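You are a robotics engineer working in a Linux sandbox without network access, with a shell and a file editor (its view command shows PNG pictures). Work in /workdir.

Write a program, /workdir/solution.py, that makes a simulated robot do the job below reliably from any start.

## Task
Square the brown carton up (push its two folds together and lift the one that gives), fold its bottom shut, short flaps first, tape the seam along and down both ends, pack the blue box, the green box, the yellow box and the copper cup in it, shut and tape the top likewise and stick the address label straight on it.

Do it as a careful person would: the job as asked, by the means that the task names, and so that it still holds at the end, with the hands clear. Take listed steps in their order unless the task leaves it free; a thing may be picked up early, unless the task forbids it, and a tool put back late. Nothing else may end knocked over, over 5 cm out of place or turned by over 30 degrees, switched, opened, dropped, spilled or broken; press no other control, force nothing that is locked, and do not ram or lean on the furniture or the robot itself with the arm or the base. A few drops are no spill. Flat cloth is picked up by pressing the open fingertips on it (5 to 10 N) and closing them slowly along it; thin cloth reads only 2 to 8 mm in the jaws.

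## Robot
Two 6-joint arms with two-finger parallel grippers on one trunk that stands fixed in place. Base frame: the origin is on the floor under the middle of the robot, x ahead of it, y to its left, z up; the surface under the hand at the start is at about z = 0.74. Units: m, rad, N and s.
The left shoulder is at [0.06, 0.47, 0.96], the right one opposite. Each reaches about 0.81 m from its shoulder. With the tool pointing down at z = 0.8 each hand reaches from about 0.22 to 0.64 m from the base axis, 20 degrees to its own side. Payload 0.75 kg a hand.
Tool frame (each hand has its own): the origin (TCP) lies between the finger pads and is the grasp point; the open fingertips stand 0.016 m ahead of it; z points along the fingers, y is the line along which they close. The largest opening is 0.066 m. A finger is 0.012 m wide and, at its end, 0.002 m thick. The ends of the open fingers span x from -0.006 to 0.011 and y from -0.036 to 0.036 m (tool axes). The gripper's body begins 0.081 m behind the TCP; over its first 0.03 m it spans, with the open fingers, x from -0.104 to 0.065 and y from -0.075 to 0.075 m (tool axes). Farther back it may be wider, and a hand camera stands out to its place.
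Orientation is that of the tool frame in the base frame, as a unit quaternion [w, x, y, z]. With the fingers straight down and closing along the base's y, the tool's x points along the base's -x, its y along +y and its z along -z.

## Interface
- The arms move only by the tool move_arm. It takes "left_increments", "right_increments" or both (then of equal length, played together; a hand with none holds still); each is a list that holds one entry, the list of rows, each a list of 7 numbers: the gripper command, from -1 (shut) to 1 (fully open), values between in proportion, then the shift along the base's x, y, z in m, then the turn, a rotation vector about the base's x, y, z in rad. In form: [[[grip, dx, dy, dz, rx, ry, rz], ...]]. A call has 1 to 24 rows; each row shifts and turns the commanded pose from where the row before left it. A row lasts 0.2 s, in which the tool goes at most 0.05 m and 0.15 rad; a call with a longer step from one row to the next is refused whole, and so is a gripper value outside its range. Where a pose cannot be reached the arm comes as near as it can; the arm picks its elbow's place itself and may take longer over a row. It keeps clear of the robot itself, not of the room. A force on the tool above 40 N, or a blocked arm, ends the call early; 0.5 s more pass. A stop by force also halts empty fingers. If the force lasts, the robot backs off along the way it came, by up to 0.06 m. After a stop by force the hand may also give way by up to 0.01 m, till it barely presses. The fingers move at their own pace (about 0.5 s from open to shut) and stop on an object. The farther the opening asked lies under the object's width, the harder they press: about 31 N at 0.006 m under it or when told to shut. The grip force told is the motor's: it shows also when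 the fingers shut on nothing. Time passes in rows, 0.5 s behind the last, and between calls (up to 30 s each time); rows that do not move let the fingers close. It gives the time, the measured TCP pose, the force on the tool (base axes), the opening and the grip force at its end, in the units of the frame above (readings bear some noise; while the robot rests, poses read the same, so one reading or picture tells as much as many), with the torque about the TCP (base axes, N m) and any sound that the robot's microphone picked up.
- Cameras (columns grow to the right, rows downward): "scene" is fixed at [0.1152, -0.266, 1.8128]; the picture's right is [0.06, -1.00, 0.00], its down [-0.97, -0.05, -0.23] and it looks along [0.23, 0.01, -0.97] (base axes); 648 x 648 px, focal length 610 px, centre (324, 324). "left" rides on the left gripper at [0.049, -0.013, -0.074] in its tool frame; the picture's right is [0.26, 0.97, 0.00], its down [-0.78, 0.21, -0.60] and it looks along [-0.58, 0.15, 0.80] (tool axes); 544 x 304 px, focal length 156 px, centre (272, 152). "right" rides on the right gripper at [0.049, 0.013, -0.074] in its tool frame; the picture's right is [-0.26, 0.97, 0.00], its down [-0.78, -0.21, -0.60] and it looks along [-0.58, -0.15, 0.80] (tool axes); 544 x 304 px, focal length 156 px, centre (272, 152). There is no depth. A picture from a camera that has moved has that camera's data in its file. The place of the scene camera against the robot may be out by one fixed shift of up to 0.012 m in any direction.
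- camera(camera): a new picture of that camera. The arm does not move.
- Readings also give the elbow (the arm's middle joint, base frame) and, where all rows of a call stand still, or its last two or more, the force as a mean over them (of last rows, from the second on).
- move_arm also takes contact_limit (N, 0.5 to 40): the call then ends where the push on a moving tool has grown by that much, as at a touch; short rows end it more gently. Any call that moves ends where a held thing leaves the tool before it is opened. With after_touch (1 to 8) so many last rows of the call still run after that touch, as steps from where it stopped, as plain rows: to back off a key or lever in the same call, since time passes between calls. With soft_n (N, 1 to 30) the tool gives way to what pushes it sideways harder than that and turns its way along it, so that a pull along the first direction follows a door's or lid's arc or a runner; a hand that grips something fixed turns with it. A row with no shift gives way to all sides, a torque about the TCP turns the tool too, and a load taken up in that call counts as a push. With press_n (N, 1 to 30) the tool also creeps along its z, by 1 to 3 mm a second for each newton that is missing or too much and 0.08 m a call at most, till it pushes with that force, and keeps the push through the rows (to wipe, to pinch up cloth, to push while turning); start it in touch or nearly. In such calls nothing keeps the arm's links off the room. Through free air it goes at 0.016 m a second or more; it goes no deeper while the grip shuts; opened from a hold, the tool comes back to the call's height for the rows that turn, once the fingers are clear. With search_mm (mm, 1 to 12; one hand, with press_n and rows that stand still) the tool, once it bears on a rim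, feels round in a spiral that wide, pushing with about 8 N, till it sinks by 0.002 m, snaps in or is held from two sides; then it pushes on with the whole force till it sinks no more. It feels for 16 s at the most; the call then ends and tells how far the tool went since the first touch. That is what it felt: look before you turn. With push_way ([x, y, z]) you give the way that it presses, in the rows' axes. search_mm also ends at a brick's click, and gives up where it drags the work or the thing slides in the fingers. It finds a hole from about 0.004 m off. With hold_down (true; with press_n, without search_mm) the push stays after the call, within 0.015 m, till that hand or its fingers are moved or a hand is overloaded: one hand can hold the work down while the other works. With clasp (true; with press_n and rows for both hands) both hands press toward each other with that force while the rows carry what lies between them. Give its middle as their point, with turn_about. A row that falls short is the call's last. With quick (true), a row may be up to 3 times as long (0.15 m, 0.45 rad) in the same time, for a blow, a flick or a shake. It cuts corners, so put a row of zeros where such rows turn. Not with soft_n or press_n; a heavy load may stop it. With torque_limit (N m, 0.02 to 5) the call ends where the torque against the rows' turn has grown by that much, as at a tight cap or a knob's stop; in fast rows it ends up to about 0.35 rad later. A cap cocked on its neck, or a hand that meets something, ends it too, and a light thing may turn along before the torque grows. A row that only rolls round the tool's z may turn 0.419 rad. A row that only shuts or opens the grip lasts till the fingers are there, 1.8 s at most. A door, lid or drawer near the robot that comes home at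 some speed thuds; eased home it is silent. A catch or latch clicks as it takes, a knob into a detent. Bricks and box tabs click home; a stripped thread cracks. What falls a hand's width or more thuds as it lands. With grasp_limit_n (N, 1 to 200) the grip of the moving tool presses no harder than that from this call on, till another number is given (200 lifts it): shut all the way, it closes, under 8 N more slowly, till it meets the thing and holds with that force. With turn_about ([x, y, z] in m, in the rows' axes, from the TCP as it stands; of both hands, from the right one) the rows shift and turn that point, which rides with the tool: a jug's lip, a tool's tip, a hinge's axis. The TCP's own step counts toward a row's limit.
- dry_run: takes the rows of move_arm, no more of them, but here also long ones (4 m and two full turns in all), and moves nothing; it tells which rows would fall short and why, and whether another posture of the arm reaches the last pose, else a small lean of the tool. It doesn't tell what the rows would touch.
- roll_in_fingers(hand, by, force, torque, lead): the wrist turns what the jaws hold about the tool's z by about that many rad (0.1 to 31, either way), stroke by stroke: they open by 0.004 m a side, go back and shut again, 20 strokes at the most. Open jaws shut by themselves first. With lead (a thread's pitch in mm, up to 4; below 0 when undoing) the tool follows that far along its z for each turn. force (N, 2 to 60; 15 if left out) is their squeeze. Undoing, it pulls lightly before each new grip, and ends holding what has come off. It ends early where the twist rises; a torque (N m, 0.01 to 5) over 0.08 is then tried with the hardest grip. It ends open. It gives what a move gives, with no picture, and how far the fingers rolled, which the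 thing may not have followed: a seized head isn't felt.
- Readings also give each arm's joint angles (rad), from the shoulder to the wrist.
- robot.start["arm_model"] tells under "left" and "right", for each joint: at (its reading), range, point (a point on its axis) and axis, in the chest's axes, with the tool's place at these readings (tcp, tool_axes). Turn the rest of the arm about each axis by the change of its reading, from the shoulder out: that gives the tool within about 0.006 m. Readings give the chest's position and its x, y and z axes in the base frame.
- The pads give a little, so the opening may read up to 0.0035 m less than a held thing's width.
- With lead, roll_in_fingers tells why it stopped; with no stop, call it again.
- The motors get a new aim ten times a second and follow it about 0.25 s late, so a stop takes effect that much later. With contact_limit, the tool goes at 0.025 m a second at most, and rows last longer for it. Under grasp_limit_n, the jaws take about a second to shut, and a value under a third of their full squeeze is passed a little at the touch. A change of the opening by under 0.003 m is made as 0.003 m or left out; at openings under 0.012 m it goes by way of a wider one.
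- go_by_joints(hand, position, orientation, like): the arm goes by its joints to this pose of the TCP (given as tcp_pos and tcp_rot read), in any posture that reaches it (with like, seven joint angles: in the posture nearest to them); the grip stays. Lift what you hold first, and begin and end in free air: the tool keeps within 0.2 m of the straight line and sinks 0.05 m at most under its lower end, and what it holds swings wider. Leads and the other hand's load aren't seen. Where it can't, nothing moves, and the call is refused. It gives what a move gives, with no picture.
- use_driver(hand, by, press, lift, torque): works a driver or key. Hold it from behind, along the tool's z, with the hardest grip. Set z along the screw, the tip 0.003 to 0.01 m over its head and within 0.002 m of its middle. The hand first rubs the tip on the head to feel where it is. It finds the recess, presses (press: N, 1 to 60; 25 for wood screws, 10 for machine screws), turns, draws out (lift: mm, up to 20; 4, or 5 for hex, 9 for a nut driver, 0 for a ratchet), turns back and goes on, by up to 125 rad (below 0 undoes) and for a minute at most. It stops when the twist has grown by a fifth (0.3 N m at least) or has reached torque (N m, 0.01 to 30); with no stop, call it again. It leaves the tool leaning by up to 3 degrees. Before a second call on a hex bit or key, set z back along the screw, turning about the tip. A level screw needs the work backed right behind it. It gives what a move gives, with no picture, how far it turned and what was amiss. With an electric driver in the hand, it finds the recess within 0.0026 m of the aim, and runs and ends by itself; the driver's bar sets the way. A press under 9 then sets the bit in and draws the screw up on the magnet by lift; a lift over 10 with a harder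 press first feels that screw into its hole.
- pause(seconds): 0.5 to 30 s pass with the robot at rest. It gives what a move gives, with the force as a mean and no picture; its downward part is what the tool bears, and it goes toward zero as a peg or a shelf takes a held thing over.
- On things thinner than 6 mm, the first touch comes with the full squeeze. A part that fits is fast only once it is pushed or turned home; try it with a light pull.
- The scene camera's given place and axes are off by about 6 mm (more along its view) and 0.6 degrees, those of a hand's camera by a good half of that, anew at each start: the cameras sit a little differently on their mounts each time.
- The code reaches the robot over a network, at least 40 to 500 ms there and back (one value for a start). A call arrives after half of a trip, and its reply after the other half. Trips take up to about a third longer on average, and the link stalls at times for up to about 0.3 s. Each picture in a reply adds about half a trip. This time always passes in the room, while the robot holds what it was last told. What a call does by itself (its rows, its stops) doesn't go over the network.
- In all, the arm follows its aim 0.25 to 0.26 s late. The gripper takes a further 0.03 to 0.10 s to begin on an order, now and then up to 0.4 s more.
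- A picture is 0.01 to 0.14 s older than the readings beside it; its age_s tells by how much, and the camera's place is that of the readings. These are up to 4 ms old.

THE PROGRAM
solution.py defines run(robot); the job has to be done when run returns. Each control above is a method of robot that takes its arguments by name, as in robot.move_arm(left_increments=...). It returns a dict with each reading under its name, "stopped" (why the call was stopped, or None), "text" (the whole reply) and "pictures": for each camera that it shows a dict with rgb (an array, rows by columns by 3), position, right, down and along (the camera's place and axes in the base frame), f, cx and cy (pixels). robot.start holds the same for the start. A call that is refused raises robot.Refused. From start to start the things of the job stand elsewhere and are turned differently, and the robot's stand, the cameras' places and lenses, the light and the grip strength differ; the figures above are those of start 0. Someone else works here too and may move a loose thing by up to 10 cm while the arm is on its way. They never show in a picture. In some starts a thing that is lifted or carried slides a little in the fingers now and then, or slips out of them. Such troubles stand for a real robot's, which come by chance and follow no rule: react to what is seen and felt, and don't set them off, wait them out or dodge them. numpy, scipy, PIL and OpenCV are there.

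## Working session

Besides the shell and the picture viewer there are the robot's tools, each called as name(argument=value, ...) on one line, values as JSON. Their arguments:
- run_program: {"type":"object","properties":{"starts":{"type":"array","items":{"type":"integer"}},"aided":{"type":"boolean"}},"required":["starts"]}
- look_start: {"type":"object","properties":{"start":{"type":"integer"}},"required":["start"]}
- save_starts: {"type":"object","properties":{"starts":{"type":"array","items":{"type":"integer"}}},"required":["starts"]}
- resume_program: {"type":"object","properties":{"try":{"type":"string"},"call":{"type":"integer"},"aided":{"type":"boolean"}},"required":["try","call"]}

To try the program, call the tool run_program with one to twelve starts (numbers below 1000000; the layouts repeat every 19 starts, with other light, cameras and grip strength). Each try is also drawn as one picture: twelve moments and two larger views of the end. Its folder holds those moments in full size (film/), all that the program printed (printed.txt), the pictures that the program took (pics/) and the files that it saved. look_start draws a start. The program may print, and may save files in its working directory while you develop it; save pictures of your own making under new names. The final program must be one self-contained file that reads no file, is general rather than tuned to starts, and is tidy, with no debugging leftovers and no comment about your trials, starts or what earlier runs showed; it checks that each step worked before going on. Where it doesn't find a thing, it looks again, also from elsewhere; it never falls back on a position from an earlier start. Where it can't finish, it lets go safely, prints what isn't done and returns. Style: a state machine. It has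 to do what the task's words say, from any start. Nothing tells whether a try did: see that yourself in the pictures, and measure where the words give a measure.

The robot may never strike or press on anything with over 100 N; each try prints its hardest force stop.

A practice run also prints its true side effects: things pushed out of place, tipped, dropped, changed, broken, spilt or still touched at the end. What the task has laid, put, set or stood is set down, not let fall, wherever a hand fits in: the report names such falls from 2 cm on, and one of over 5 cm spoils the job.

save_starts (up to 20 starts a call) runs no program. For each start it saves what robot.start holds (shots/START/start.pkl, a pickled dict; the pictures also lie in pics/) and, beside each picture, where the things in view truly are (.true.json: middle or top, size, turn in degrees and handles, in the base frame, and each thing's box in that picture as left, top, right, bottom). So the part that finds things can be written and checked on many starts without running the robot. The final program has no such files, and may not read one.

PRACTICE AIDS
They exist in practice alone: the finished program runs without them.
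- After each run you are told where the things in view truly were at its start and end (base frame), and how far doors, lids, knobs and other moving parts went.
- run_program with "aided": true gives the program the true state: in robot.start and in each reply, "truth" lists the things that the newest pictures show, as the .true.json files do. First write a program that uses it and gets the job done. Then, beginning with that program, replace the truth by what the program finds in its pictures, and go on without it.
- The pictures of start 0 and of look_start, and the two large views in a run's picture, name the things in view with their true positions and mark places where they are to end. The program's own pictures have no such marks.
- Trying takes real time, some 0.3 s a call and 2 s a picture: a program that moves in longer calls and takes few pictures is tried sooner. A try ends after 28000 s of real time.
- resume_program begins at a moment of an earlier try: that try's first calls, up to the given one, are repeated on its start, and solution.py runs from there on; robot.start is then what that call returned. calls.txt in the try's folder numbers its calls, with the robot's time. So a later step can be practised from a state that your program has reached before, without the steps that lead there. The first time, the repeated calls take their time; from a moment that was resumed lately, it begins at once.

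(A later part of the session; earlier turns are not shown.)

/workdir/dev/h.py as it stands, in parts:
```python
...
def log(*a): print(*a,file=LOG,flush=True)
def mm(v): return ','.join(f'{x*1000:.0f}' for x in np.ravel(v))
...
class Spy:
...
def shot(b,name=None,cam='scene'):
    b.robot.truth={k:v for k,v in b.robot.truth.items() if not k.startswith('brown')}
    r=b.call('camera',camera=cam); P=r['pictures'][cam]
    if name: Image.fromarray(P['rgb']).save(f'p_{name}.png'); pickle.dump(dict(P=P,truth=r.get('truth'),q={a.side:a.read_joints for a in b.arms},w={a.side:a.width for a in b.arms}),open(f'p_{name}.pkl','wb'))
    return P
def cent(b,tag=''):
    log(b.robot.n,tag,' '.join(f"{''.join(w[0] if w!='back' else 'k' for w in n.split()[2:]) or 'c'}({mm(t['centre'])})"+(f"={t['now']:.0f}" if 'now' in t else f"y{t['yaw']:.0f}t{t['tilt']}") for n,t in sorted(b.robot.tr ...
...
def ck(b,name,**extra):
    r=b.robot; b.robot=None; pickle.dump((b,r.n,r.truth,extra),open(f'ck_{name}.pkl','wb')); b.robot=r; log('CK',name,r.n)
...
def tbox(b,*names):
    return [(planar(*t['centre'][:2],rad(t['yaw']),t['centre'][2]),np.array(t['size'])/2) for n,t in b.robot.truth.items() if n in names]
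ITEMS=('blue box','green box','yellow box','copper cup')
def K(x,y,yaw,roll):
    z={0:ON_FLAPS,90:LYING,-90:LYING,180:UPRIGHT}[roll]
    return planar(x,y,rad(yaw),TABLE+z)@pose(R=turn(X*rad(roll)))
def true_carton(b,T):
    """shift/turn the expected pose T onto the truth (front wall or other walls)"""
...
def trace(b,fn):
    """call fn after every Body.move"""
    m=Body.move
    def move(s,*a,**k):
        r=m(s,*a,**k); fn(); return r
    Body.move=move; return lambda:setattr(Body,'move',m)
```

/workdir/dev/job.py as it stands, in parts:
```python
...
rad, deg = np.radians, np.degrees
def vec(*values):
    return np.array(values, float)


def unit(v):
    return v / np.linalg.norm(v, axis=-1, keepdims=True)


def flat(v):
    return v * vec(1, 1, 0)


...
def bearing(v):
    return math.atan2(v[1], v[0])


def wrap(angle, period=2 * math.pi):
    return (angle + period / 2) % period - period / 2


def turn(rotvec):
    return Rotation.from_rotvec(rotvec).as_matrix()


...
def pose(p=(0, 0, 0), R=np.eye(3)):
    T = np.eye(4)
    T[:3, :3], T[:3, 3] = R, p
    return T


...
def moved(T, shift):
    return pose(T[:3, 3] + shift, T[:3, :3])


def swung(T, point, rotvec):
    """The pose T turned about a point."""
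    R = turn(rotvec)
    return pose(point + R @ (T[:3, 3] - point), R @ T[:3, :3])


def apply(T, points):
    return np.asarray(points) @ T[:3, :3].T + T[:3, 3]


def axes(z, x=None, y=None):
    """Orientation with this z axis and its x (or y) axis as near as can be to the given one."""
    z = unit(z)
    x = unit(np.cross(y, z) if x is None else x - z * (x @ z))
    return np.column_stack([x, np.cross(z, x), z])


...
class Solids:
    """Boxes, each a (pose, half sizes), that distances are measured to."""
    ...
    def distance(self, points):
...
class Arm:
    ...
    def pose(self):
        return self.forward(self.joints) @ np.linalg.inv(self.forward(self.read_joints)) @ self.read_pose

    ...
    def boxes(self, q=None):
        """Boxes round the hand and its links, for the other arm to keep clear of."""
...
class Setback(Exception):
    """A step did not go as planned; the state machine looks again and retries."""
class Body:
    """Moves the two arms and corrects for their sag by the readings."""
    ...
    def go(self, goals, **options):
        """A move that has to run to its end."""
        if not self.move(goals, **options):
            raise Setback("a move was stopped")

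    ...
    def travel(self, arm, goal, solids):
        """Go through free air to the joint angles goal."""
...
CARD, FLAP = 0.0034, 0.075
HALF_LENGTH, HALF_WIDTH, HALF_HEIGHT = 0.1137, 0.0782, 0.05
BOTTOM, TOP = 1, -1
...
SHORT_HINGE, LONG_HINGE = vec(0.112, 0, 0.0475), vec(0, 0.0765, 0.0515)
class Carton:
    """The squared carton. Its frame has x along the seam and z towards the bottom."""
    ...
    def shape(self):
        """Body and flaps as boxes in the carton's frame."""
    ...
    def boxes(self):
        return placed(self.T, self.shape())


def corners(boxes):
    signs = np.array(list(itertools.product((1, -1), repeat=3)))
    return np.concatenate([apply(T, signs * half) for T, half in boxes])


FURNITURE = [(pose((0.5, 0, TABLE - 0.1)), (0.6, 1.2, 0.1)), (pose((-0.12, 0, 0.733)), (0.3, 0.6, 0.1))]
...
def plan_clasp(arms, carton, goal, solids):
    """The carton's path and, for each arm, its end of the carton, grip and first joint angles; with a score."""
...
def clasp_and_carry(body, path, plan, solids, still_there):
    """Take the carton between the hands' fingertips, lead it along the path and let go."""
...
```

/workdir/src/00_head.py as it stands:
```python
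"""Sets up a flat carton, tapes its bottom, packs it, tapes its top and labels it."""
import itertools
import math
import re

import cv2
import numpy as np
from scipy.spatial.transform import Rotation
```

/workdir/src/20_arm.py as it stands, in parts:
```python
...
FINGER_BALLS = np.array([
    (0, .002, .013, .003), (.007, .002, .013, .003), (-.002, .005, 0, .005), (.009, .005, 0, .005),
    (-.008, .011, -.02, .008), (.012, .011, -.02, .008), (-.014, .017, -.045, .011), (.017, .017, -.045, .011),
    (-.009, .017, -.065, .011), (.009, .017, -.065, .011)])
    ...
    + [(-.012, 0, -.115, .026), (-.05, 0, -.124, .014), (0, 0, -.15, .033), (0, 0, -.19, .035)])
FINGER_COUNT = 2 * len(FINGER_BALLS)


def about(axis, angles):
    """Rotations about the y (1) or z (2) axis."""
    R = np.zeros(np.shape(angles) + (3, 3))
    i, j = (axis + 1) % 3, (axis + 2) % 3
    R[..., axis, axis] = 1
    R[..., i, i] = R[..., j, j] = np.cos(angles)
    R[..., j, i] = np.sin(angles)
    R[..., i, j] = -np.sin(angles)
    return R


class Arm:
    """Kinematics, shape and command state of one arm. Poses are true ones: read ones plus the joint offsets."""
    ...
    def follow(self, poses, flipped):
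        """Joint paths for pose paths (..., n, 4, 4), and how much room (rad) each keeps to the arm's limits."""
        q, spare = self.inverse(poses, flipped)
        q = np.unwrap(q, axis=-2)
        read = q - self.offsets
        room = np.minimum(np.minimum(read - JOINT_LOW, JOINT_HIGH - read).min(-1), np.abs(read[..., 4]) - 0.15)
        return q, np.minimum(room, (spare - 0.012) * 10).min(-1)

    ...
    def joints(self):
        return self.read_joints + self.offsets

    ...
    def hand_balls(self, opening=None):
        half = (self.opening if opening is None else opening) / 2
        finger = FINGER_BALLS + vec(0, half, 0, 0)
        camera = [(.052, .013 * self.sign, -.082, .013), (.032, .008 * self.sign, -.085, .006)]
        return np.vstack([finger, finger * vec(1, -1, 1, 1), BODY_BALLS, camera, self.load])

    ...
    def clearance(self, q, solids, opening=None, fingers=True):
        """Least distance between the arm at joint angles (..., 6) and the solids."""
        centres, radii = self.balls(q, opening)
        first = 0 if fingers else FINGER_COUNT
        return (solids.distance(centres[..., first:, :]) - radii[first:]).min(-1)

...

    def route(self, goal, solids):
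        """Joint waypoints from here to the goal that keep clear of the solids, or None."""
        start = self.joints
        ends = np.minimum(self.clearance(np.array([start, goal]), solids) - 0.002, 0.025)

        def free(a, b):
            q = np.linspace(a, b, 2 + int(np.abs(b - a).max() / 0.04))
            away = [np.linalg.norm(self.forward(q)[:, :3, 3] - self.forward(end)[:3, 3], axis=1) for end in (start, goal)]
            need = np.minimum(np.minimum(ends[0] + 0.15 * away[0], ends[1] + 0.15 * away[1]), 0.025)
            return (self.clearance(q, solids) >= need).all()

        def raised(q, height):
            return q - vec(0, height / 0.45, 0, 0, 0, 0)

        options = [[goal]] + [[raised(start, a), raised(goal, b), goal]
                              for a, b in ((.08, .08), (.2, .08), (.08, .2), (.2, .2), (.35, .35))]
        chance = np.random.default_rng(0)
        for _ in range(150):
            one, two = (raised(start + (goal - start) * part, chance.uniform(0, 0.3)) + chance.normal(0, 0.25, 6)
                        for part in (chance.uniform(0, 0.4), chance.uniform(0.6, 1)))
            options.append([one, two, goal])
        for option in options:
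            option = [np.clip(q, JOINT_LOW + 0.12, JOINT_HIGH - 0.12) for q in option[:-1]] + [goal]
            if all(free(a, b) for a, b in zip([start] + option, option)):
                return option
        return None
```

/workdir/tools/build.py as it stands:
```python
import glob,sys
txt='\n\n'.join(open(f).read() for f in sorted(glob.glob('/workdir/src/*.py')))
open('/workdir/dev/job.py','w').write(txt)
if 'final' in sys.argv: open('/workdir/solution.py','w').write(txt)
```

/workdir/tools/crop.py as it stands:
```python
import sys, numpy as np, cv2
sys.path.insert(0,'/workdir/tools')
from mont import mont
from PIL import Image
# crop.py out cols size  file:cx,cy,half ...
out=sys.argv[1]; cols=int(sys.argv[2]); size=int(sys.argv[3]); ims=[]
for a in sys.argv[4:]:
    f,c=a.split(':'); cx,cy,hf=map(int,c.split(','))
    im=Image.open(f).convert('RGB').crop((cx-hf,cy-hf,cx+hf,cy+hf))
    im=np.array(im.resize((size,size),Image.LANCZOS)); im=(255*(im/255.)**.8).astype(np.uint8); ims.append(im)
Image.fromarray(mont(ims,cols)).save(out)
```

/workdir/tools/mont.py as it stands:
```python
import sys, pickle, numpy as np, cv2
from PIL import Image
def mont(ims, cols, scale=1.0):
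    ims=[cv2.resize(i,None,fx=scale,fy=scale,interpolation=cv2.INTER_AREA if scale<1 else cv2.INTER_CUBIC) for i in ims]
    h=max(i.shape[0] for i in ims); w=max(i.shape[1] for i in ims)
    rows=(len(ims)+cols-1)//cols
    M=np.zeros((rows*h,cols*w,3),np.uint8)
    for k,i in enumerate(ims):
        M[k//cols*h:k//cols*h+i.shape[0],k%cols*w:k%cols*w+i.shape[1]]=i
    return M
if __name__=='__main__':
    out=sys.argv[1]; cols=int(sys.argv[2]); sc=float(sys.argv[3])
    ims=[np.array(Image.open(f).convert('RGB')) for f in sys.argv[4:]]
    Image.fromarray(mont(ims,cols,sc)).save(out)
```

```bash
cd /workdir; ls runs | tail -5; d=$(ls -d runs/*|tail -1); ls $d; cat $d/solution.py; cut -c1-200 $d/log.txt | tail -32
```

```text
063_start6
064_start6
065_start6
066_start6
067_start6
calls.txt
film
film.png
log.txt
p_b.pkl
p_b.png
p_b0.pkl
p_b0.png
p_l516.pkl
p_l516.png
p_l520.pkl
p_l520.png
p_l524.pkl
p_l524.png
p_l528.pkl
p_l528.png
p_l532.pkl
p_l532.png
p_l536.pkl
p_l536.png
p_l540.pkl
p_l540.png
p_l544.pkl
p_l544.png
p_l547.pkl
p_l547.png
p_l550.pkl
p_l550.png
p_l553.pkl
p_l553.png
p_l556.pkl
p_l556.png
p_l560.pkl
p_l560.png
pics
printed.txt
solution.py
import sys; sys.path.insert(0,'/workdir/dev')
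from h import *
def run(robot):
    s=Spy(robot,505); s.start=s.pause(seconds=.5); b=Body(s); b.left.opening=.03; b.right.opening=.05
    shot(b); cent(b)
    env=FURNITURE+tbox(b,*ITEMS,'label feeder')+[(pose((.37,-.617,.769)),(.16,.065,.029)),(pose((.68,-.2,.87),turn(Y*.35)),(.03,.22,.16))]
    c=Carton(K(.371,-.217,-49,0)); c.short[BOTTOM]=c.long[BOTTOM]=math.pi/2
    for nm,goals in (('b',[K(.41,-.22,y,-90) for y in(-65,-85)]),('c',[K(.36,-.22,y,0) for y in(-42,-65,-85)]),('d',[K(.41,-.22,y,-90) for y in(-65,-85)])):
        P=[plan_clasp(b.arms,c,g,Solids(env)) for g in goals]; log([round(float(p[0]),2) for p in P]); sc,path,plan=max(P,key=lambda p:p[0])
        for a in b.arms: log(a.side,'slant',round(deg(math.acos(abs(plan[a][1][0,2])))),plan[a][2])
        def f():
            shot(b); Tt=b.robot.truth; g=lambda k:vec(*Tt['brown carton '+k]['centre']) if 'brown carton '+k in Tt else np.full(3,np.nan)
            u=unit(b.right.tip-b.left.tip); Tn=b.right.aim@np.linalg.inv(plan[b.right][1])
            log(b.robot.n,'span',mm([np.linalg.norm(b.right.tip-b.left.tip)]),'roll',round(deg(math.acos(np.clip(Tn[2,2],-1,1)))),Tt.get('brown carton',{}).get('tilt'),*[f"| {a.side[0]} ez {mm(a.pose[2:3,3]-a.aim[2:3,3])} Fu {a.force@u:.0f} tip-wall {mm(Tn[:3,:3].T@(a.tip-g(a.side+' wall')))}" for a in b.arms])
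        if nm=='c': return
        path=np.concatenate([path[:5],between(path[4],path[5],6),between(path[5],path[6],3),path[7:]])
        def f2():
            f(); shot(b,f'l{b.robot.n}','left'); log('    q',b.left.read_joints,b.right.read_joints,'e',mm(b.left.pose[:3,3]-b.left.aim[:3,3]),mm(b.right.pose[:3,3]-b.right.aim[:3,3]),'F',ff(b.left.force),ff(b.right.force))
            if b.robot.truth.get('brown carton',{}).get('tilt',0)>170: raise Setback('lost')
        un=trace(b,f2)
        try: clasp_and_carry(b,path,plan,Solids(env)+c.boxes(),lambda:shot(b,nm+'0'))
        except Setback as e: log('SETBACK',e); shot(b,nm); cent(b); return
        un(); shot(b,nm); c.T=true_carton(b,path[-1]); log('goal',mm(path[-1][:3,3]),'is',mm(c.T[:3,3]),deg(bearing(c.T[:3,0]))); ck(b,nm,c=c,env=env)
507  c(313,-267,866)y-49t90 kbf(400,-191,917)=90 fbf(342,-242,917)=90 ftf(317,-264,778)=6 lbf(323,-161,913)=90 lw(298,-132,866)=90 rbf(419,-272,913)=90 rw(445,-301,866)=90
[0.37, 0.03]
left slant 40 [ 1.5248  0.8283  1.2136 -1.1634  0.9146  1.0994]
right slant 20 [-0.1678  0.8648  1.5608  1.0866  1.8466 -0.7015]
516 span 257 roll 0 90 | l ez -1 Fu -12 tip-wall -18,-43,-7 | r ez -5 Fu 6 tip-wall 15,-39,-7
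    q [ 1.508  0.873  1.127 -1.131  0.918  1.037] [-0.147  0.857  1.611  1.094  1.82  -0.724] e 1,-2,-1 -1,1,-5 F -0,16,2 7,-2,-6
520 span 241 roll 0 90 | l ez -2 Fu -12 tip-wall -6,-44,-7 | r ez -1 Fu 7 tip-wall 11,-38,-4
    q [ 1.499  0.901  1.073 -1.114  0.923  1.002] [-0.134  0.833  1.644  1.107  1.806 -0.74 ] e -0,-1,-2 0,1,-1 F -1,15,2 8,-2,-6
524 span 241 roll 0 90 | l ez -18 Fu 1 tip-wall -6,-47,-24 | r ez 6 Fu 9 tip-wall 11,-39,-4
    q [ 1.497  0.939  1.051 -1.112  0.92   0.993] [-0.141  0.801  1.669  1.107  1.792 -0.749] e -7,6,-18 7,-10,6 F -9,-9,-4 2,-10,2
528 span 240 roll 0 90 | l ez -9 Fu -17 tip-wall -6,-47,-7 | r ez -1 Fu 17 tip-wall 10,-38,-4
    q [ 1.496  0.909  1.051 -1.089  0.944  0.967] [-0.136  0.801  1.665  1.103  1.801 -0.74 ] e -6,8,-9 7,-9,-1 F -8,14,-7 13,-11,-4
532 span 240 roll 0 90 | l ez -4 Fu 1 tip-wall -7,-49,-0 | r ez -1 Fu 18 tip-wall 10,-39,-3
    q [ 1.501  0.881  1.049 -1.089  0.946  0.97 ] [-0.138  0.773  1.667  1.108  1.813 -0.709] e -8,6,-4 8,-9,-1 F -10,-10,-4 13,-12,-5
536 span 239 roll 13 103 | l ez -1 Fu -1 tip-wall -6,-51,1 | r ez -1 Fu 21 tip-wall 9,-42,-2
    q [ 1.424  0.733  1.155 -0.894  0.764  0.901] [-0.143  0.703  1.67   1.098  1.812 -0.431] e -5,5,-1 9,-11,-1 F -7,-5,-4 18,-13,-5
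540 span 238 roll 26 116 | l ez 3 Fu 1 tip-wall -5,-51,3 | r ez -1 Fu 16 tip-wall nan,nan,nan
    q [ 1.337  0.634  1.227 -0.635  0.6    0.778] [-0.143  0.653  1.658  1.075  1.805 -0.155] e -3,5,3 9,-12,-1 F -6,-5,1 8,-13,-6
544 span 236 roll 39 129 | l ez -0 Fu -6 tip-wall -4,-49,1 | r ez -1 Fu 15 tip-wall nan,nan,nan
    q [ 1.229  0.583  1.285 -0.201  0.464  0.475] [-0.136  0.635  1.627  1.047  1.805  0.106] e 1,6,-0 8,-12,-1 F -4,4,-2 8,-13,-6
547 span 237 roll 41 131 | l ez 1 Fu 3 tip-wall -5,-53,-3 | r ez -1 Fu 17 tip-wall nan,nan,nan
    q [ 1.223  0.581  1.286 -0.127  0.452  0.428] [-0.133  0.634  1.621  1.042  1.805  0.148] e -4,3,1 7,-12,-1 F -3,-6,1 10,-14,-6
550 span 237 roll 43 133 | l ez 1 Fu 3 tip-wall -5,-53,-2 | r ez -0 Fu 16 tip-wall nan,nan,nan
    q [ 1.204  0.578  1.293 -0.03   0.44   0.344] [-0.133  0.634  1.616  1.037  1.805  0.188] e -3,3,1 7,-12,-0 F -2,-5,1 9,-13,-6
553 span 236 roll 45 135 | l ez 1 Fu 3 tip-wall -5,-51,-2 | r ez 0 Fu 16 tip-wall nan,nan,nan
    q [1.185 0.576 1.302 0.079 0.428 0.262] [-0.131  0.634  1.611  1.03   1.805  0.225] e -2,3,1 6,-13,0 F -1,-4,0 9,-14,-4
556 span 236 roll 47 137 | l ez 1 Fu 5 tip-wall -5,-53,-1 | r ez 1 Fu 14 tip-wall nan,nan,nan
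    q [1.164 0.572 1.312 0.197 0.417 0.164] [-0.129  0.632  1.602  1.023  1.805  0.265] e -1,4,1 7,-13,1 F 0,-5,-0 5,-13,-5
560 span 218 roll 49 180 | l ez 4 Fu 6 tip-wall 6,-149,23 | r ez 4 Fu 3 tip-wall nan,nan,nan
    q [1.136 0.571 1.321 0.286 0.394 0.087] [-0.089  0.632  1.593  1.028  1.808  0.312] e 8,6,4 2,2,4 F 3,-5,-3 6,0,-1
SETBACK lost
562  c(441,-175,895)y-55t180 ktf(369,-226,742)=1 kw(441,-175,742)=90 fbf(482,-146,857)=90 ftf(369,-226,891)=6 ltf(307,-133,818)=-0 lw(376,-84,818)=90 rtf(437,-315,819)=0
```

```bash
cd /workdir
cat > solution.py <<'E'
import sys; sys.path.insert(0,'/workdir/dev')
from h import *
def run(robot):
    s=Spy(robot,505); s.start=s.pause(seconds=.5); b=Body(s); b.left.opening=.03; b.right.opening=.05
    shot(b); cent(b)
    env=FURNITURE+tbox(b,*ITEMS,'label feeder')+[(pose((.37,-.617,.769)),(.16,.065,.029)),(pose((.68,-.2,.87),turn(Y*.35)),(.03,.22,.16))]
    c=Carton(K(.371,-.217,-49,0)); c.short[BOTTOM]=c.long[BOTTOM]=math.pi/2
    sc,path,plan=plan_clasp(b.arms,c,K(.41,-.22,-65,-90),Solids(env))
    path=np.concatenate([path[:4],path[[2,1,2,3,2,1,2,3]],path[4:]])
    k=[0]
    def f():
        shot(b); Tt=b.robot.truth; k[0]+=1
        u=unit(b.right.tip-b.left.tip); Tn=b.right.aim@np.linalg.inv(plan[b.right][1])
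        log(b.robot.n,'span',mm([np.linalg.norm(b.right.tip-b.left.tip)]),'roll',round(deg(math.acos(np.clip(Tn[2,2],-1,1)))),Tt.get('brown carton',{}).get('tilt'),*[f"| {a.side[0]} eu {(a.pose[:3,3]-a.aim[:3,3])@u*1e3:.0f} Fu {a.force@u:.0f}" for a in b.arms])
        if k[0]==14: J.CLASP_SQUEEZE=.02
        if (Tt.get('brown carton',{}).get('tilt',0)-90)-deg(math.acos(np.clip(Tn[2,2],-1,1)))>25: raise Setback('lost')
    un=trace(b,f)
    try: clasp_and_carry(b,path,plan,Solids(env)+c.boxes(),lambda:0)
    except Setback as e: log('SETBACK',e); shot(b,'b'); cent(b); return
    un(); shot(b,'b'); c.T=true_carton(b,path[-1]); log('goal',mm(path[-1][:3,3]),'is',mm(c.T[:3,3]),deg(bearing(c.T[:3,0]))); ck(b,'b',c=c,env=env)
E
```

```text
(no output)
```

resume_program(try="062_start6", call=505, aided=true)

```text
start 6: the program ran to its end; ended at 633 s after 32 calls; force stops 0; side effects: spares carton right is still touched; spares carton left is still touched; picture: runs/068_start6/film.png
truly, at the start (base frame, m): brown carton middle [0.404, -0.076, 0.742], turned -85.0 degrees; blue box middle [0.508, 0.161, 0.756], turned -2.0 degrees; brown carton inside top [0.359, -0.08, 0.818], turned -85.0 degrees; green box middle [0.279, 0.096, 0.754], turned -139.0 degrees; yellow box middle [0.394, 0.172, 0.752], turned 152.0 degrees; copper cup middle [0.222, 0.193, 0.761], turned -90.0 degrees; address label middle [0.4, 0.306, 0.815], turned -93.0 degrees; brown carton left bottom flap middle [0.316, -0.048, 0.748], turned to 0.0 degrees (shut 90.0, open 0.0); brown carton front bottom flap middle [0.315, -0.084, 0.742], turned to 0.0 degrees (shut 90.0, open 0.0); brown carton left wall middle [0.401, -0.041, 0.748], turned to 2.0 degrees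 (shut 90.0, open 0.0); label feeder middle [0.426, 0.305, 0.777], turned -93.0 degrees; brown carton back bottom flap middle [0.328, -0.233, 0.751], turned to 0.0 degrees (shut 90.0, open 0.0); brown carton back wall middle [0.416, -0.225, 0.751], turned to 178.0 degrees (shut 90.0, open 0.0); brown carton left top flap middle [0.486, -0.034, 0.748], turned to 0.0 degrees (shut 90.0, open 0.0); brown carton front top flap middle [0.492, -0.069, 0.742], turned to 0.0 degrees (shut 90.0, open 0.0); brown carton back top flap middle [0.505, -0.218, 0.751], turned to 0.0 degrees (shut 90.0, open 0.0)
truly, at the end (base frame, m): brown carton middle [0.332, -0.252, 0.937], turned -51.0 degrees; blue box middle [0.508, 0.161, 0.756], turned -2.0 degrees; brown carton inside top [0.392, -0.205, 0.891], turned -51.0 degrees; green box middle [0.279, 0.096, 0.754], turned -139.0 degrees; yellow box middle [0.394, 0.172, 0.752], turned 152.0 degrees; copper cup middle [0.222, 0.193, 0.761], turned -90.0 degrees; address label middle [0.4, 0.306, 0.815], turned -93.0 degrees; brown carton right wall middle [0.431, -0.317, 0.87], turned to 90.0 degrees (shut 90.0, open 0.0); brown carton left wall middle [0.291, -0.142, 0.869], turned to 90.1 degrees (shut 90.0, open 0.0); brown carton left bottom flap middle [0.347, -0.146, 0.891], turned to 89.9 degrees (shut 90.0, open 0.0); brown carton right top flap middle [0.372, -0.364, 0.83], turned to 0.0 degrees (shut 90.0, open 0.0); brown carton left top flap middle [0.233, -0.189, 0.828], turned to -0.0 degrees (shut 90.0, open 0.0); brown carton front bottom flap middle [0.381, -0.213, 0.928], turned to 90.1 degrees (shut 90.0, open 0.0); brown carton front top flap middle [0.273, -0.3, 0.892], turned to 5.7 degrees (shut 90.0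, open 0.0); brown carton back bottom flap middle [0.41, -0.191, 0.86], turned to 90.2 degrees (shut 90.0, open 0.0); red tape gun middle [0.367, -0.617, 0.769], turned 1.0 degrees
truly, parts that move: brown carton left bottom flap turns from 90 (shut) to 0 (open) degrees: 0 at the start, 0 to 90 on the way, 89.9 at the end; brown carton front bottom flap turns from 90 (shut) to 0 (open) degrees: 0 at the start, 0 to 90.1 on the way, 90.1 at the end; brown carton left wall turns from 90 (shut) to 0 (open) degrees: 2 at the start, 2 to 90.1 on the way, 90.1 at the end; brown carton back bottom flap turns from 90 (shut) to 0 (open) degrees: 0 at the start, 0 to 90.3 on the way, 90.2 at the end; brown carton back wall turns from 90 (shut) to 0 (open) degrees: 178 at the start, 90 to 178 on the way, 90 at the end; brown carton left top flap turns from 90 (shut) to 0 (open) degrees: 0 at the start, 0 to 0 on the way, -0 at the end; brown carton front top flap turns from 90 (shut) to 0 (open) degrees: 0 at the start, 0 to 6 on the way, 5.7 at the end; brown carton back top flap turns from 90 (shut) to 0 (open) degrees: 0 at the start, 0 to 0.4 on the way, 0.4 at the end
```

```bash
cd /workdir; cd $(ls -d runs/*|tail -1); cut -c1-160 log.txt
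```

```text
507  c(313,-267,866)y-49t90 kbf(400,-191,917)=90 fbf(342,-242,917)=90 ftf(317,-264,778)=6 lbf(323,-161,913)=90 lw(298,-132,866)=90 rbf(419,-272,913)=90 rw(445,-
515 span 257 roll 0 90 | l eu 1 Fu -10 | r eu -2 Fu 7
518 span 241 roll 0 90 | l eu 0 Fu -13 | r eu -1 Fu 4
521 span 241 roll 0 90 | l eu -10 Fu -2 | r eu 13 Fu 8
524 span 240 roll 0 90 | l eu -10 Fu -10 | r eu 12 Fu 19
527 span 240 roll 0 91 | l eu -9 Fu -2 | r eu 13 Fu 13
530 span 239 roll 13 104 | l eu -7 Fu 1 | r eu 14 Fu 22
533 span 238 roll 26 117 | l eu -5 Fu 1 | r eu 15 Fu 18
536 span 239 roll 13 152 | l eu -7 Fu -28 | r eu 14 Fu 14
SETBACK lost
537  c(332,-252,937)y-51t152 kbf(410,-191,860)=90 fbf(381,-213,928)=90 ftf(273,-300,892)=6 lbf(347,-146,891)=90 ltf(233,-189,828)=-0 lw(291,-142,869)=90 rtf(372
```

```bash
cd /workdir; python3 - <<'E'
s=open('solution.py').read()
s=s.replace("path=np.concatenate([path[:4],path[[2,1,2,3,2,1,2,3]],path[4:]])","up=moved(path[1],Z*.05); path=np.concatenate([path[:2],[up,path[1],up,path[1],up,path[1]],path[2:]])").replace("if k[0]==14: J.CLASP_SQUEEZE=.02","").replace("log(b.robot.n,'span'","log(b.robot.n,mm(Tt.get('brown carton',{}).get('centre',[0,0,0])),'span'").replace("shot(b); cent(b)\n","shot(b)\n",1)
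open('solution.py','w').write(s)
E
```

```text
(no output)
```

resume_program(try="062_start6", call=505, aided=true)

```text
start 6: the program ran to its end; ended at 634 s after 32 calls; force stops 0; side effects: spares carton right is still touched; spares carton left is still touched; picture: runs/069_start6/film.png
truly, at the start (base frame, m): brown carton middle [0.404, -0.076, 0.742], turned -85.0 degrees; blue box middle [0.508, 0.161, 0.756], turned -2.0 degrees; brown carton inside top [0.359, -0.08, 0.818], turned -85.0 degrees; green box middle [0.279, 0.096, 0.754], turned -139.0 degrees; yellow box middle [0.394, 0.172, 0.752], turned 152.0 degrees; copper cup middle [0.222, 0.193, 0.761], turned -90.0 degrees; address label middle [0.4, 0.306, 0.815], turned -93.0 degrees; brown carton left bottom flap middle [0.316, -0.048, 0.748], turned to 0.0 degrees (shut 90.0, open 0.0); brown carton front bottom flap middle [0.315, -0.084, 0.742], turned to 0.0 degrees (shut 90.0, open 0.0); brown carton left wall middle [0.401, -0.041, 0.748], turned to 2.0 degrees (shut 90.0, open 0.0); label feeder middle [0.426, 0.305, 0.777], turned -93.0 degrees; brown carton back bottom flap middle [0.328, -0.233, 0.751], turned to 0.0 degrees (shut 90.0, open 0.0); brown carton back wall middle [0.416, -0.225, 0.751], turned to 178.0 degrees (shut 90.0, open 0.0); brown carton left top flap middle [0.486, -0.034, 0.748], turned to 0.0 degrees (shut 90.0, open 0.0); brown carton front top flap middle [0.492, -0.069, 0.742], turned to 0.0 degrees (shut 90.0, open 0.0); brown carton back top flap middle [0.505, -0.218, 0.751], turned to 0.0 degrees (shut 90.0, open 0.0)
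truly, at the end (base frame, m): brown carton middle [0.325, -0.252, 0.949], turned -50.0 degrees; blue box middle [0.508, 0.161, 0.756], turned -2.0 degrees; brown carton inside top [0.393, -0.196, 0.949], turned -50.0 degrees; green box middle [0.279, 0.096, 0.754], turned -139.0 degrees; yellow box middle [0.394, 0.172, 0.752], turned 152.0 degrees; copper cup middle [0.222, 0.193, 0.761], turned -90.0 degrees; address label middle [0.4, 0.306, 0.815], turned -93.0 degrees; brown carton right wall middle [0.448, -0.297, 0.915], turned to 90.0 degrees (shut 90.0, open 0.0); brown carton left wall middle [0.306, -0.125, 0.906], turned to 90.1 degrees (shut 90.0, open 0.0); brown carton right top flap middle [0.417, -0.327, 0.842], turned to 0.0 degrees (shut 90.0, open 0.0); brown carton left bottom flap middle [0.347, -0.138, 0.948], turned to 89.9 degrees (shut 90.0, open 0.0); brown carton right bottom flap middle [0.441, -0.252, 0.954], turned to 89.9 degrees (shut 90.0, open 0.0); brown carton left top flap middle [0.275, -0.155, 0.833], turned to -0.0 degrees (shut 90.0, open 0.0); brown carton front bottom flap middle [0.369, -0.214, 0.974], turned to 90.1 degrees (shut 90.0, open 0.0); brown carton front top flap middle [0.295, -0.281, 0.871], turned to 5.6 degrees (shut 90.0, open 0.0); brown carton back bottom flap middle [0.422, -0.173, 0.935], turned to 90.2 degrees (shut 90.0, open 0.0)
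truly, parts that move: brown carton left bottom flap turns from 90 (shut) to 0 (open) degrees: 0 at the start, 0 to 90 on the way, 89.9 at the end; brown carton front bottom flap turns from 90 (shut) to 0 (open) degrees: 0 at the start, 0 to 90.1 on the way, 90.1 at the end; brown carton left wall turns from 90 (shut) to 0 (open) degrees: 2 at the start, 2 to 90.1 on the way, 90.1 at the end; brown carton back bottom flap turns from 90 (shut) to 0 (open) degrees: 0 at the start, 0 to 90.3 on the way, 90.2 at the end; brown carton back wall turns from 90 (shut) to 0 (open) degrees: 178 at the start, 90 to 178 on the way, 90 at the end; brown carton left top flap turns from 90 (shut) to 0 (open) degrees: 0 at the start, 0 to 0 on the way, -0 at the end; brown carton front top flap turns from 90 (shut) to 0 (open) degrees: 0 at the start, 0 to 6 on the way, 5.6 at the end; brown carton back top flap turns from 90 (shut) to 0 (open) degrees: 0 at the start, 0 to 1.2 on the way, 1.2 at the end
```

```bash
cd /workdir; cd $(ls -d runs/*|tail -1); cut -c1-120 log.txt
```

```text
515 313,-267,866 span 256 roll 0 90 | l eu 2 Fu -12 | r eu -2 Fu 7
518 311,-264,868 span 241 roll 0 90 | l eu 0 Fu -3 | r eu -1 Fu 9
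521 313,-262,871 span 241 roll 0 90 | l eu -11 Fu -1 | r eu 12 Fu 7
524 313,-260,873 span 240 roll 0 90 | l eu -11 Fu -11 | r eu 11 Fu 18
527 314,-262,885 span 240 roll 0 91 | l eu -10 Fu -2 | r eu 12 Fu 19
530 316,-261,936 span 239 roll 0 91 | l eu -8 Fu -17 | r eu 13 Fu 20
533 313,-264,891 span 240 roll 0 99 | l eu -10 Fu -11 | r eu 12 Fu 9
536 325,-252,949 span 240 roll 0 120 | l eu -9 Fu -18 | r eu 12 Fu 24
SETBACK lost
537  c(325,-252,949)y-50t120 kbf(422,-173,935)=90 kw(429,-170,872)=90 fbf(369,-214,974)=90 ftf(295,-281,871)=6 lbf(347,-
```

```bash
cd /workdir
python3 - <<'E'
s=open('src/20_arm.py').read()
s=s.replace('''    def route(self, goal, solids):''','''    def choose(self, paths, costs, solids, opening=None, fingers=True, ways=(False, True)):
        """The best of many pose paths (m, n, 4, 4) by room in the joints, clearance and cost; None if none will do."""
        best = None
        for flipped in ways:
            q, room = self.follow(paths, flipped)
            smooth = np.abs(np.diff(q, axis=1)).max((1, 2), initial=0) < 0.7
            merit = np.minimum(room / 0.3, 1) - costs
            for i in sorted(np.flatnonzero((room > 0.08) & smooth), key=lambda i: -merit[i]):
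                if best and merit[i] <= best.score:
                    break
                gap = self.clearance(q[i], solids, opening, fingers).min()
                score = min(room[i] / 0.3, gap / 0.018, 1) - costs[i]
                if gap > 0.004 and (best is None or score > best.score):
                    best = Choice(score, i, paths[i], q[i])
        return best

    def hand_gap(self, poses, solids, opening=None):
        """Least distance between the solids and the hand, its fingers' ends left out, at poses (..., 4, 4)."""
        hand = self.hand_balls(opening)
        hand = hand[hand[:, 2] < -0.03]
        centres = hand[:, :3] @ np.swapaxes(poses[..., :3, :3], -1, -2) + poses[..., None, :3, 3]
        return (solids.distance(centres) - hand[:, 3]).min(-1)

    def route(self, goal, solids):''')
s=s.replace('''def about(axis, angles):''','''Choice = namedtuple("Choice", "score index poses joints")


def about(axis, angles):''').replace("FINGER_COUNT = 2 * len(FINGER_BALLS)\n\n\nChoice","FINGER_COUNT = 2 * len(FINGER_BALLS)\nChoice")
open('src/20_arm.py','w').write(s)
s=open('src/00_head.py').read().replace("import re\n","import re\nfrom collections import namedtuple\n"); open('src/00_head.py','w').write(s)
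E
git mv -k x y 2>/dev/null; rm src/60_clasp.py
cat > src/60_turning.py <<'E'
# ---------------------------------------------------------------- moving and turning the carton

CLASP_OPENING, CLASP_SQUEEZE = 0.04, 0.014
PINCH_OPENING = 0.05


def carton_path(carton, goal, held, hop):
    """Poses of the carton, led by its point held, to the goal. If it is to rest on another face there, the edge
    between the two faces is drawn to its last place while that point rises over it; then it rolls over this edge."""
    start = carton.T
    down, new_down = -start[2, :3], -goal[2, :3]
    rolls = abs(down @ new_down) < 0.5
    edge, axis, peak = goal[:3, 3], X, 0.0
    if rolls:
        points = corners(carton.shape())
        local = sum(d * (points @ d).max() for d in (down, new_down))
        edge, axis = apply(goal, local), goal[:3, :3] @ np.cross(new_down, down)
        peak = math.atan2((local - held) @ new_down, (local - held) @ down)

    def rolled(angle):
        return swung(goal, edge, axis * (angle - math.pi / 2)) if rolls else goal

    yaw = wrap(bearing(start[:3, 0]) - bearing(goal[:3, 0]))
    first, last = apply(start, held), apply(rolled(peak), held)
    path = [start]
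    for part in np.linspace(0, 1, 2 + int(max(peak / 0.22, abs(yaw) / 0.25, np.linalg.norm(last - first) / 0.04))):
        T = rolled(peak * part)
        point = apply(T, held)
        path.append(moved(swung(T, point, Z * yaw * (1 - part)), flat(first + (last - first) * part - point) + Z * hop))
    if rolls:
        path += [moved(rolled(peak + (math.pi / 2 - peak) * part), Z * hop * (1 - part / 2)) for part in (0.25, 0.5, 0.75, 1)]
    return np.array(path + [goal])


def clear_path(carton, path, solids):
    """Least distance between the carton's edges, all along the path, and the solids."""
    ends = corners(carton.shape()).reshape(-1, 2, 4, 3)
    points = np.concatenate([ends[:, 0] + (ends[:, 1] - ends[:, 0]) * part for part in np.linspace(0, 1, 5)]).reshape(-1, 3)
    return min(solids.distance(apply(T, points)).min() for T in path[2:])


def plan_pinch(arm, carton, end, goal, solids):
    """How one hand takes a long flap and leads the carton to the goal."""
    lying = abs(carton.T[2, 1]) > 0.5
    own, best = Solids(carton.shape()), None
    for side in [np.sign(carton.T[2, 1])] if lying else [1, -1]:
        hinge = LONG_HINGE * vec(0, side, end)
        path = carton_path(carton, goal, hinge, 0.005 if lying else 0.002)
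        paths, costs = [], []
        for slant, place, flip, bend in itertools.product(rad(np.arange(-45, 46, 15)), (-0.045, 0, 0.045), (1, -1), rad([0, 15])):
            along = Z * end * math.cos(bend) + Y * side * math.sin(bend)
            R = axes(-along * math.cos(slant) + X * math.sin(slant), y=flip * np.cross(along, X))
            grip = pose(hinge + along * (FLAP - 0.01) + X * place, R)
            if arm.hand_gap(grip, own, PINCH_OPENING) > 0.008:
                apart = moved(grip, along * 0.045)
                paths.append(np.concatenate([[path[0] @ apart], path @ grip, [goal @ apart]]))
                costs.append(0.15 * abs(slant) + 3 * abs(place) + bend)
        choice = arm.choose(np.array(paths), np.array(costs), solids, PINCH_OPENING)
        if choice and (best is None or choice.score > best.score):
            best = choice
    return best


def pinch_and_lead(body, arm, choice, solids):
    body.grip(arm, PINCH_OPENING)
    body.travel(arm, choice.joints[0], solids)
    body.go({arm: choice.poses[0]}, fix=1, within=0.003)
    body.go({arm: choice.poses[1]}, pace=0.012, fix=2, within=0.0015)
    body.grip(arm, 0)
    if arm.width < 0.0008:
        raise Setback("the flap is not between the fingers")
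    for T in choice.poses[2:-1]:
        body.go({arm: T}, pace=0.015, fix=1, within=0.002)
    body.grip(arm, PINCH_OPENING)
    body.go({arm: choice.poses[-1]}, fix=1, within=0.005)


def plan_clasp(arms, carton, goal, solids):
    """For each arm, how its fingertips press on an end wall and roll the carton to the goal."""
    held = goal[2, :3] * 0.035
    path = carton_path(carton, goal, held, 0.006)
    own, plan = Solids(carton.shape()), {}
    for arm in arms:
        out = X * (1 if carton.T[1, 0] * arm.shoulder[1] > 0 else -1)
        paths, costs = [], []
        for slant, round_, flip in itertools.product(rad([10, 20, 30, 40]), rad(np.arange(0, 360, 15)), (1, -1)):
            across = vec(0, math.cos(round_), math.sin(round_))
            R = axes(-out * math.cos(slant) + across * math.sin(slant), y=flip * np.cross(X, across))
            grip = pose(out * HALF_LENGTH + held - R @ vec(0.011 if R[:, 0] @ out < 0 else -0.006, 0, 0.016), R)
            if arm.hand_gap(grip, own, CLASP_OPENING) > 0.006:
                apart = moved(grip, out * 0.025)
                paths.append(np.concatenate([[path[0] @ apart], path @ grip, [goal @ apart]]))
                costs.append(0.6 * slant)
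        plan[arm] = arm.choose(np.array(paths), np.array(costs), solids, CLASP_OPENING)
        if plan[arm] is None:
            return None
    return plan


def clasp_and_lead(body, plan, solids):
    def axis(i):
        return unit(plan[body.left].poses[i, :3, 3] - plan[body.right].poses[i, :3, 3])

    def hands(i, gap):
        return {arm: moved(choice.poses[i], -arm.sign * gap * axis(i)) for arm, choice in plan.items()}

    for arm, choice in plan.items():
        body.grip(arm, CLASP_OPENING)
        body.travel(arm, choice.joints[0], solids)
    body.go(hands(1, 0.012), fix=1)
    body.go(hands(1, 0.003), pace=0.005, fix=1, within=0.0015)
    for i in range(1, len(plan[body.left].poses) - 1):
        body.go(hands(i, -CLASP_SQUEEZE), pace=0.008, fix=1, within=0.002, loose=axis(i))
    body.move(hands(-2, 0.008), pace=0.005)
    body.move(hands(-1, 0.0), pace=0.01, fix=1, within=0.004)
E
python3 tools/build.py; cat > /tmp/t.py <<'E'
import sys,os,time; sys.path.insert(0,'/workdir/dev'); os.chdir('/tmp')
from h import *
L,R=Arm('left'),Arm('right')
env=Solids(FURNITURE+[(pose((.37,-.617,.769)),(.16,.065,.029)),(pose((.68,-.2,.87),turn(Y*.35)),(.03,.22,.16))])
t=time.time()
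c=Carton(K(.371,-.217,-49,0)); c.short[BOTTOM]=c.long[BOTTOM]=math.pi/2
for y in(-45,-55,-65,-85):
    p=plan_clasp((L,R),c,K(.41,-.22,y,-90),env); print('B',y,p and [round(v.score,2) for v in p.values()])
print(time.time()-t)
for y in(-45,-65,-85):
  c.T=K(.41,-.22,y,-90)
  for g in(-45,-65,-85):
    p=plan_pinch(R,c,TOP,K(.40,-.22,g,180),env); print('C',y,g,p and round(p.score,2),end='; ')
print(time.time()-t)
for x,y,yaw in((.32,-.2,-90),(.34,-.1,-60),(.34,-.26,-124),(.43,-.2,-78),(.54,-.1,-100),(.5,-.26,-120),(.5,-.1,-60)):
    c=Carton(K(x,y,yaw,90)); print(np.round(c.T[:3,2],2),end=' ')
    for a in(R,L):
      for g in(yaw,-42):
        p=plan_pinch(a,c,BOTTOM,K(.36 if g==-42 else x,-.24 if g==-42 else y,g,0),env); print(a.side[0],g,p and round(p.score,2),end='; ')
    print()
E
python3 /tmp/t.py
```

```text
B -45 None
B -55 [np.float64(0.28), np.float64(0.67)]
B -65 [np.float64(0.28), np.float64(0.79)]
B -85 None
0.3652231693267822
C -45 -45 0.92; C -45 -65 0.92; C -45 -85 0.58; C -65 -45 0.78; C -65 -65 0.78; C -65 -85 0.49; C -85 -45 0.14; C -85 -65 None; C -85 -85 0.21; 0.5489833354949951
[-1. -0.  0.] r -90 0.74; r -42 0.42; l -90 None; l -42 None; 
[-0.87 -0.5   0.  ] r -60 None; r -42 0.61; l -60 0.27; l -42 None; 
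[-0.83  0.56  0.  ] r -124 0.74; r -42 0.04; l -124 None; l -42 None; 
[-0.98 -0.21  0.  ] r -78 0.44; r -42 0.62; l -78 None; l -42 None; 
[-0.98  0.17  0.  ] r -100 None; r -42 0.87; l -100 None; l -42 None; 
[-0.87  0.5   0.  ] r -120 0.96; r -42 0.78; l -120 None; l -42 None; 
[-0.87 -0.5   0.  ] r -60 None; r -42 0.92; l -60 None; l -42 None; 
```

```bash
cd /workdir; cat > solution.py <<'E'
import sys; sys.path.insert(0,'/workdir/dev')
from h import *
def run(robot):
    s=Spy(robot,505); s.start=s.pause(seconds=.5); b=Body(s); b.left.opening=.03; b.right.opening=.05
    shot(b)
    env=FURNITURE+tbox(b,*ITEMS,'label feeder')+[(pose((.37,-.617,.769)),(.16,.065,.029)),(pose((.68,-.2,.87),turn(Y*.35)),(.03,.22,.16))]
    c=Carton(K(.371,-.217,-49,0)); c.short[BOTTOM]=c.long[BOTTOM]=math.pi/2
    g=K(.41,-.22,-60,-90); plan=plan_clasp(b.arms,c,g,Solids(env))
    def f():
        shot(b); Tt=b.robot.truth.get('brown carton',{}); log(b.robot.n,mm(Tt.get('centre',[0,0,0])),Tt.get('tilt'),*[f"| {a.side[0]} e {mm(a.pose[:3,3]-a.aim[:3,3])}" for a in b.arms])
    un=trace(b,f)
    try:
        clasp_and_lead(b,plan,Solids(env)+c.boxes())
        shot(b,'b'); cent(b); c.T=true_carton(b,g); log('is',mm(c.T[:3,3]),deg(bearing(c.T[:3,0]))); ck(b,'b',c=c,env=env)
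        L=b.left; b.travel(L,vec(0.984,0.4,0.8,0,1.787,0.981),Solids(env)+c.boxes())
        g=K(.36,-.24,-42,180); ch=plan_pinch(b.right,c,TOP,g,Solids(env)); log(ch.score,ch.joints[0])
        pinch_and_lead(b,b.right,ch,Solids(env)+c.boxes())
        shot(b,'c'); cent(b); c.T=true_carton(b,g); log('is',mm(c.T[:3,3]),deg(bearing(c.T[:3,0]))); ck(b,'c',c=c,env=env)
    except Setback as e: log('SETBACK',e); shot(b,'c'); cent(b)
E
```

```text
(no output)
```

resume_program(try="062_start6", call=505, aided=true)

```text
start 6: the program ran to its end; ended at 624 s after 17 calls; force stops 1, the hardest at 40 N; side effects: spares carton right is still touched; spares carton left is still touched; picture: runs/070_start6/film.png
truly, at the start (base frame, m): brown carton middle [0.404, -0.076, 0.742], turned -85.0 degrees; blue box middle [0.508, 0.161, 0.756], turned -2.0 degrees; brown carton inside top [0.359, -0.08, 0.818], turned -85.0 degrees; green box middle [0.279, 0.096, 0.754], turned -139.0 degrees; yellow box middle [0.394, 0.172, 0.752], turned 152.0 degrees; copper cup middle [0.222, 0.193, 0.761], turned -90.0 degrees; address label middle [0.4, 0.306, 0.815], turned -93.0 degrees; brown carton left bottom flap middle [0.316, -0.048, 0.748], turned to 0.0 degrees (shut 90.0, open 0.0); brown carton front bottom flap middle [0.315, -0.084, 0.742], turned to 0.0 degrees (shut 90.0, open 0.0); brown carton left wall middle [0.401, -0.041, 0.748], turned to 2.0 degrees (shut 90.0, open 0.0); label feeder middle [0.426, 0.305, 0.777], turned -93.0 degrees; brown carton back bottom flap middle [0.328, -0.233, 0.751], turned to 0.0 degrees (shut 90.0, open 0.0); brown carton back wall middle [0.416, -0.225, 0.751], turned to 178.0 degrees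 (shut 90.0, open 0.0); brown carton left top flap middle [0.486, -0.034, 0.748], turned to 0.0 degrees (shut 90.0, open 0.0); brown carton front top flap middle [0.492, -0.069, 0.742], turned to 0.0 degrees (shut 90.0, open 0.0); brown carton back top flap middle [0.505, -0.218, 0.751], turned to 0.0 degrees (shut 90.0, open 0.0)
truly, at the end (base frame, m): brown carton middle [0.313, -0.27, 0.872], turned -47.0 degrees; blue box middle [0.508, 0.161, 0.756], turned -2.0 degrees; brown carton inside top [0.367, -0.216, 0.917], turned -47.0 degrees; green box middle [0.279, 0.096, 0.754], turned -139.0 degrees; yellow box middle [0.394, 0.172, 0.752], turned 152.0 degrees; copper cup middle [0.222, 0.193, 0.761], turned -90.0 degrees; address label middle [0.4, 0.306, 0.815], turned -93.0 degrees; brown carton right wall middle [0.445, -0.299, 0.878], turned to 90.0 degrees (shut 90.0, open 0.0); brown carton left wall middle [0.293, -0.136, 0.866], turned to 90.0 degrees (shut 90.0, open 0.0); brown carton left top flap middle [0.296, -0.139, 0.781], turned to -0.0 degrees (shut 90.0, open 0.0); brown carton right top flap middle [0.448, -0.303, 0.794], turned to 0.0 degrees (shut 90.0, open 0.0); brown carton right bottom flap middle [0.417, -0.27, 0.923], turned to 90.0 degrees (shut 90.0, open 0.0); brown carton left bottom flap middle [0.317, -0.162, 0.915], turned to 90.0 degrees (shut 90.0, open 0.0); brown carton front bottom flap middle [0.339, -0.242, 0.923], turned to 90.1 degrees (shut 90.0, open 0.0); brown carton front top flap middle [0.319, -0.271, 0.784], turned to 6.0 degrees (shut 90.0, open 0.0); brown carton back bottom flap middle [0.395, -0.189, 0.923], turned to 90.3 degrees (shut 90.0, open 0.0)
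truly, parts that move: brown carton left bottom flap turns from 90 (shut) to 0 (open) degrees: 0 at the start, 0 to 90 on the way, 90 at the end; brown carton front bottom flap turns from 90 (shut) to 0 (open) degrees: 0 at the start, 0 to 90.1 on the way, 90.1 at the end; brown carton left wall turns from 90 (shut) to 0 (open) degrees: 2 at the start, 2 to 90 on the way, 90 at the end; brown carton back bottom flap turns from 90 (shut) to 0 (open) degrees: 0 at the start, 0 to 90.3 on the way, 90.3 at the end; brown carton back wall turns from 90 (shut) to 0 (open) degrees: 178 at the start, 90 to 178 on the way, 90 at the end; brown carton left top flap turns from 90 (shut) to 0 (open) degrees: 0 at the start, 0 to 0 on the way, -0 at the end; brown carton front top flap turns from 90 (shut) to 0 (open) degrees: 0 at the start, 0 to 6 on the way, 6 at the end; brown carton back top flap turns from 90 (shut) to 0 (open) degrees: 0 at the start, 0 to 0.4 on the way, 0.4 at the end
```

```bash
cd /workdir; cd $(ls -d runs/*|tail -1); cut -c1-220 log.txt; python3 ../../tools/crop.py /workdir/view/a.png 2 450 p_b.png:450,300,200 p_c.png:450,300,200
```

```text
516 313,-267,866 90 | l e 2,-0,-2 | r e -1,1,-6
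519 311,-267,869 90 | l e -2,-1,-3 | r e 1,-1,-0
  ! 520 move_arm stopped in row 3 (left hand): the force on the tool passed its limit at 40 N (the readings []
521 313,-270,872 90 | l e 0,0,0 | r e 0,0,0
SETBACK a move was stopped
522  c(313,-270,872)y-47t90 kbf(395,-189,923)=90 kw(425,-165,872)=90 fbf(339,-242,923)=90 ftf(319,-271,784)=6 lbf(317,-162,915)=90 ltf(296,-139,781)=-0 lw(293,-136,866)=90 rbf(417,-270,923)=90 rw(445,-299,878)=90Traceback (most recent call last):
  File "/workdir/runs/070_start6/../../tools/crop.py", line 9, in <module>
    im=Image.open(f).convert('RGB').crop((cx-hf,cy-hf,cx+hf,cy+hf))
       ~~~~~~~~~~^^^
    fp = builtins.open(filename, "rb")
FileNotFoundError: [Errno 2] No such file or directory: 'p_b.png'
```

View /workdir/view/a.png

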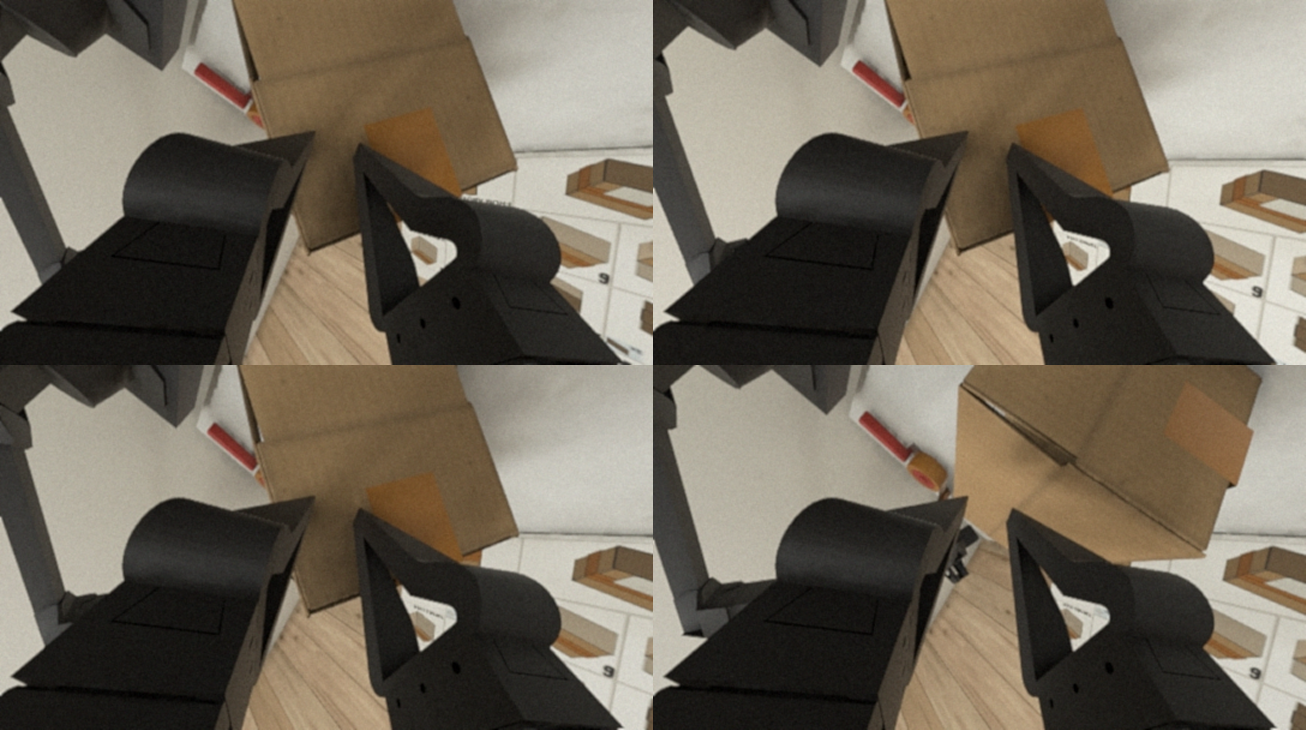

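```bash
cd /workdir; sed -i 's/CLASP_SQUEEZE = 0.04, 0.014/CLASP_SQUEEZE = 0.04, 0.009/' src/60_turning.py; python3 tools/build.py; rm view/a.png; sed -i "s/^    g=K(.41,-.22,-60,-90)/    shot(b,'b'); g=K(.41,-.22,-60,-90)/" solution.py
```

```text
(no output)
```

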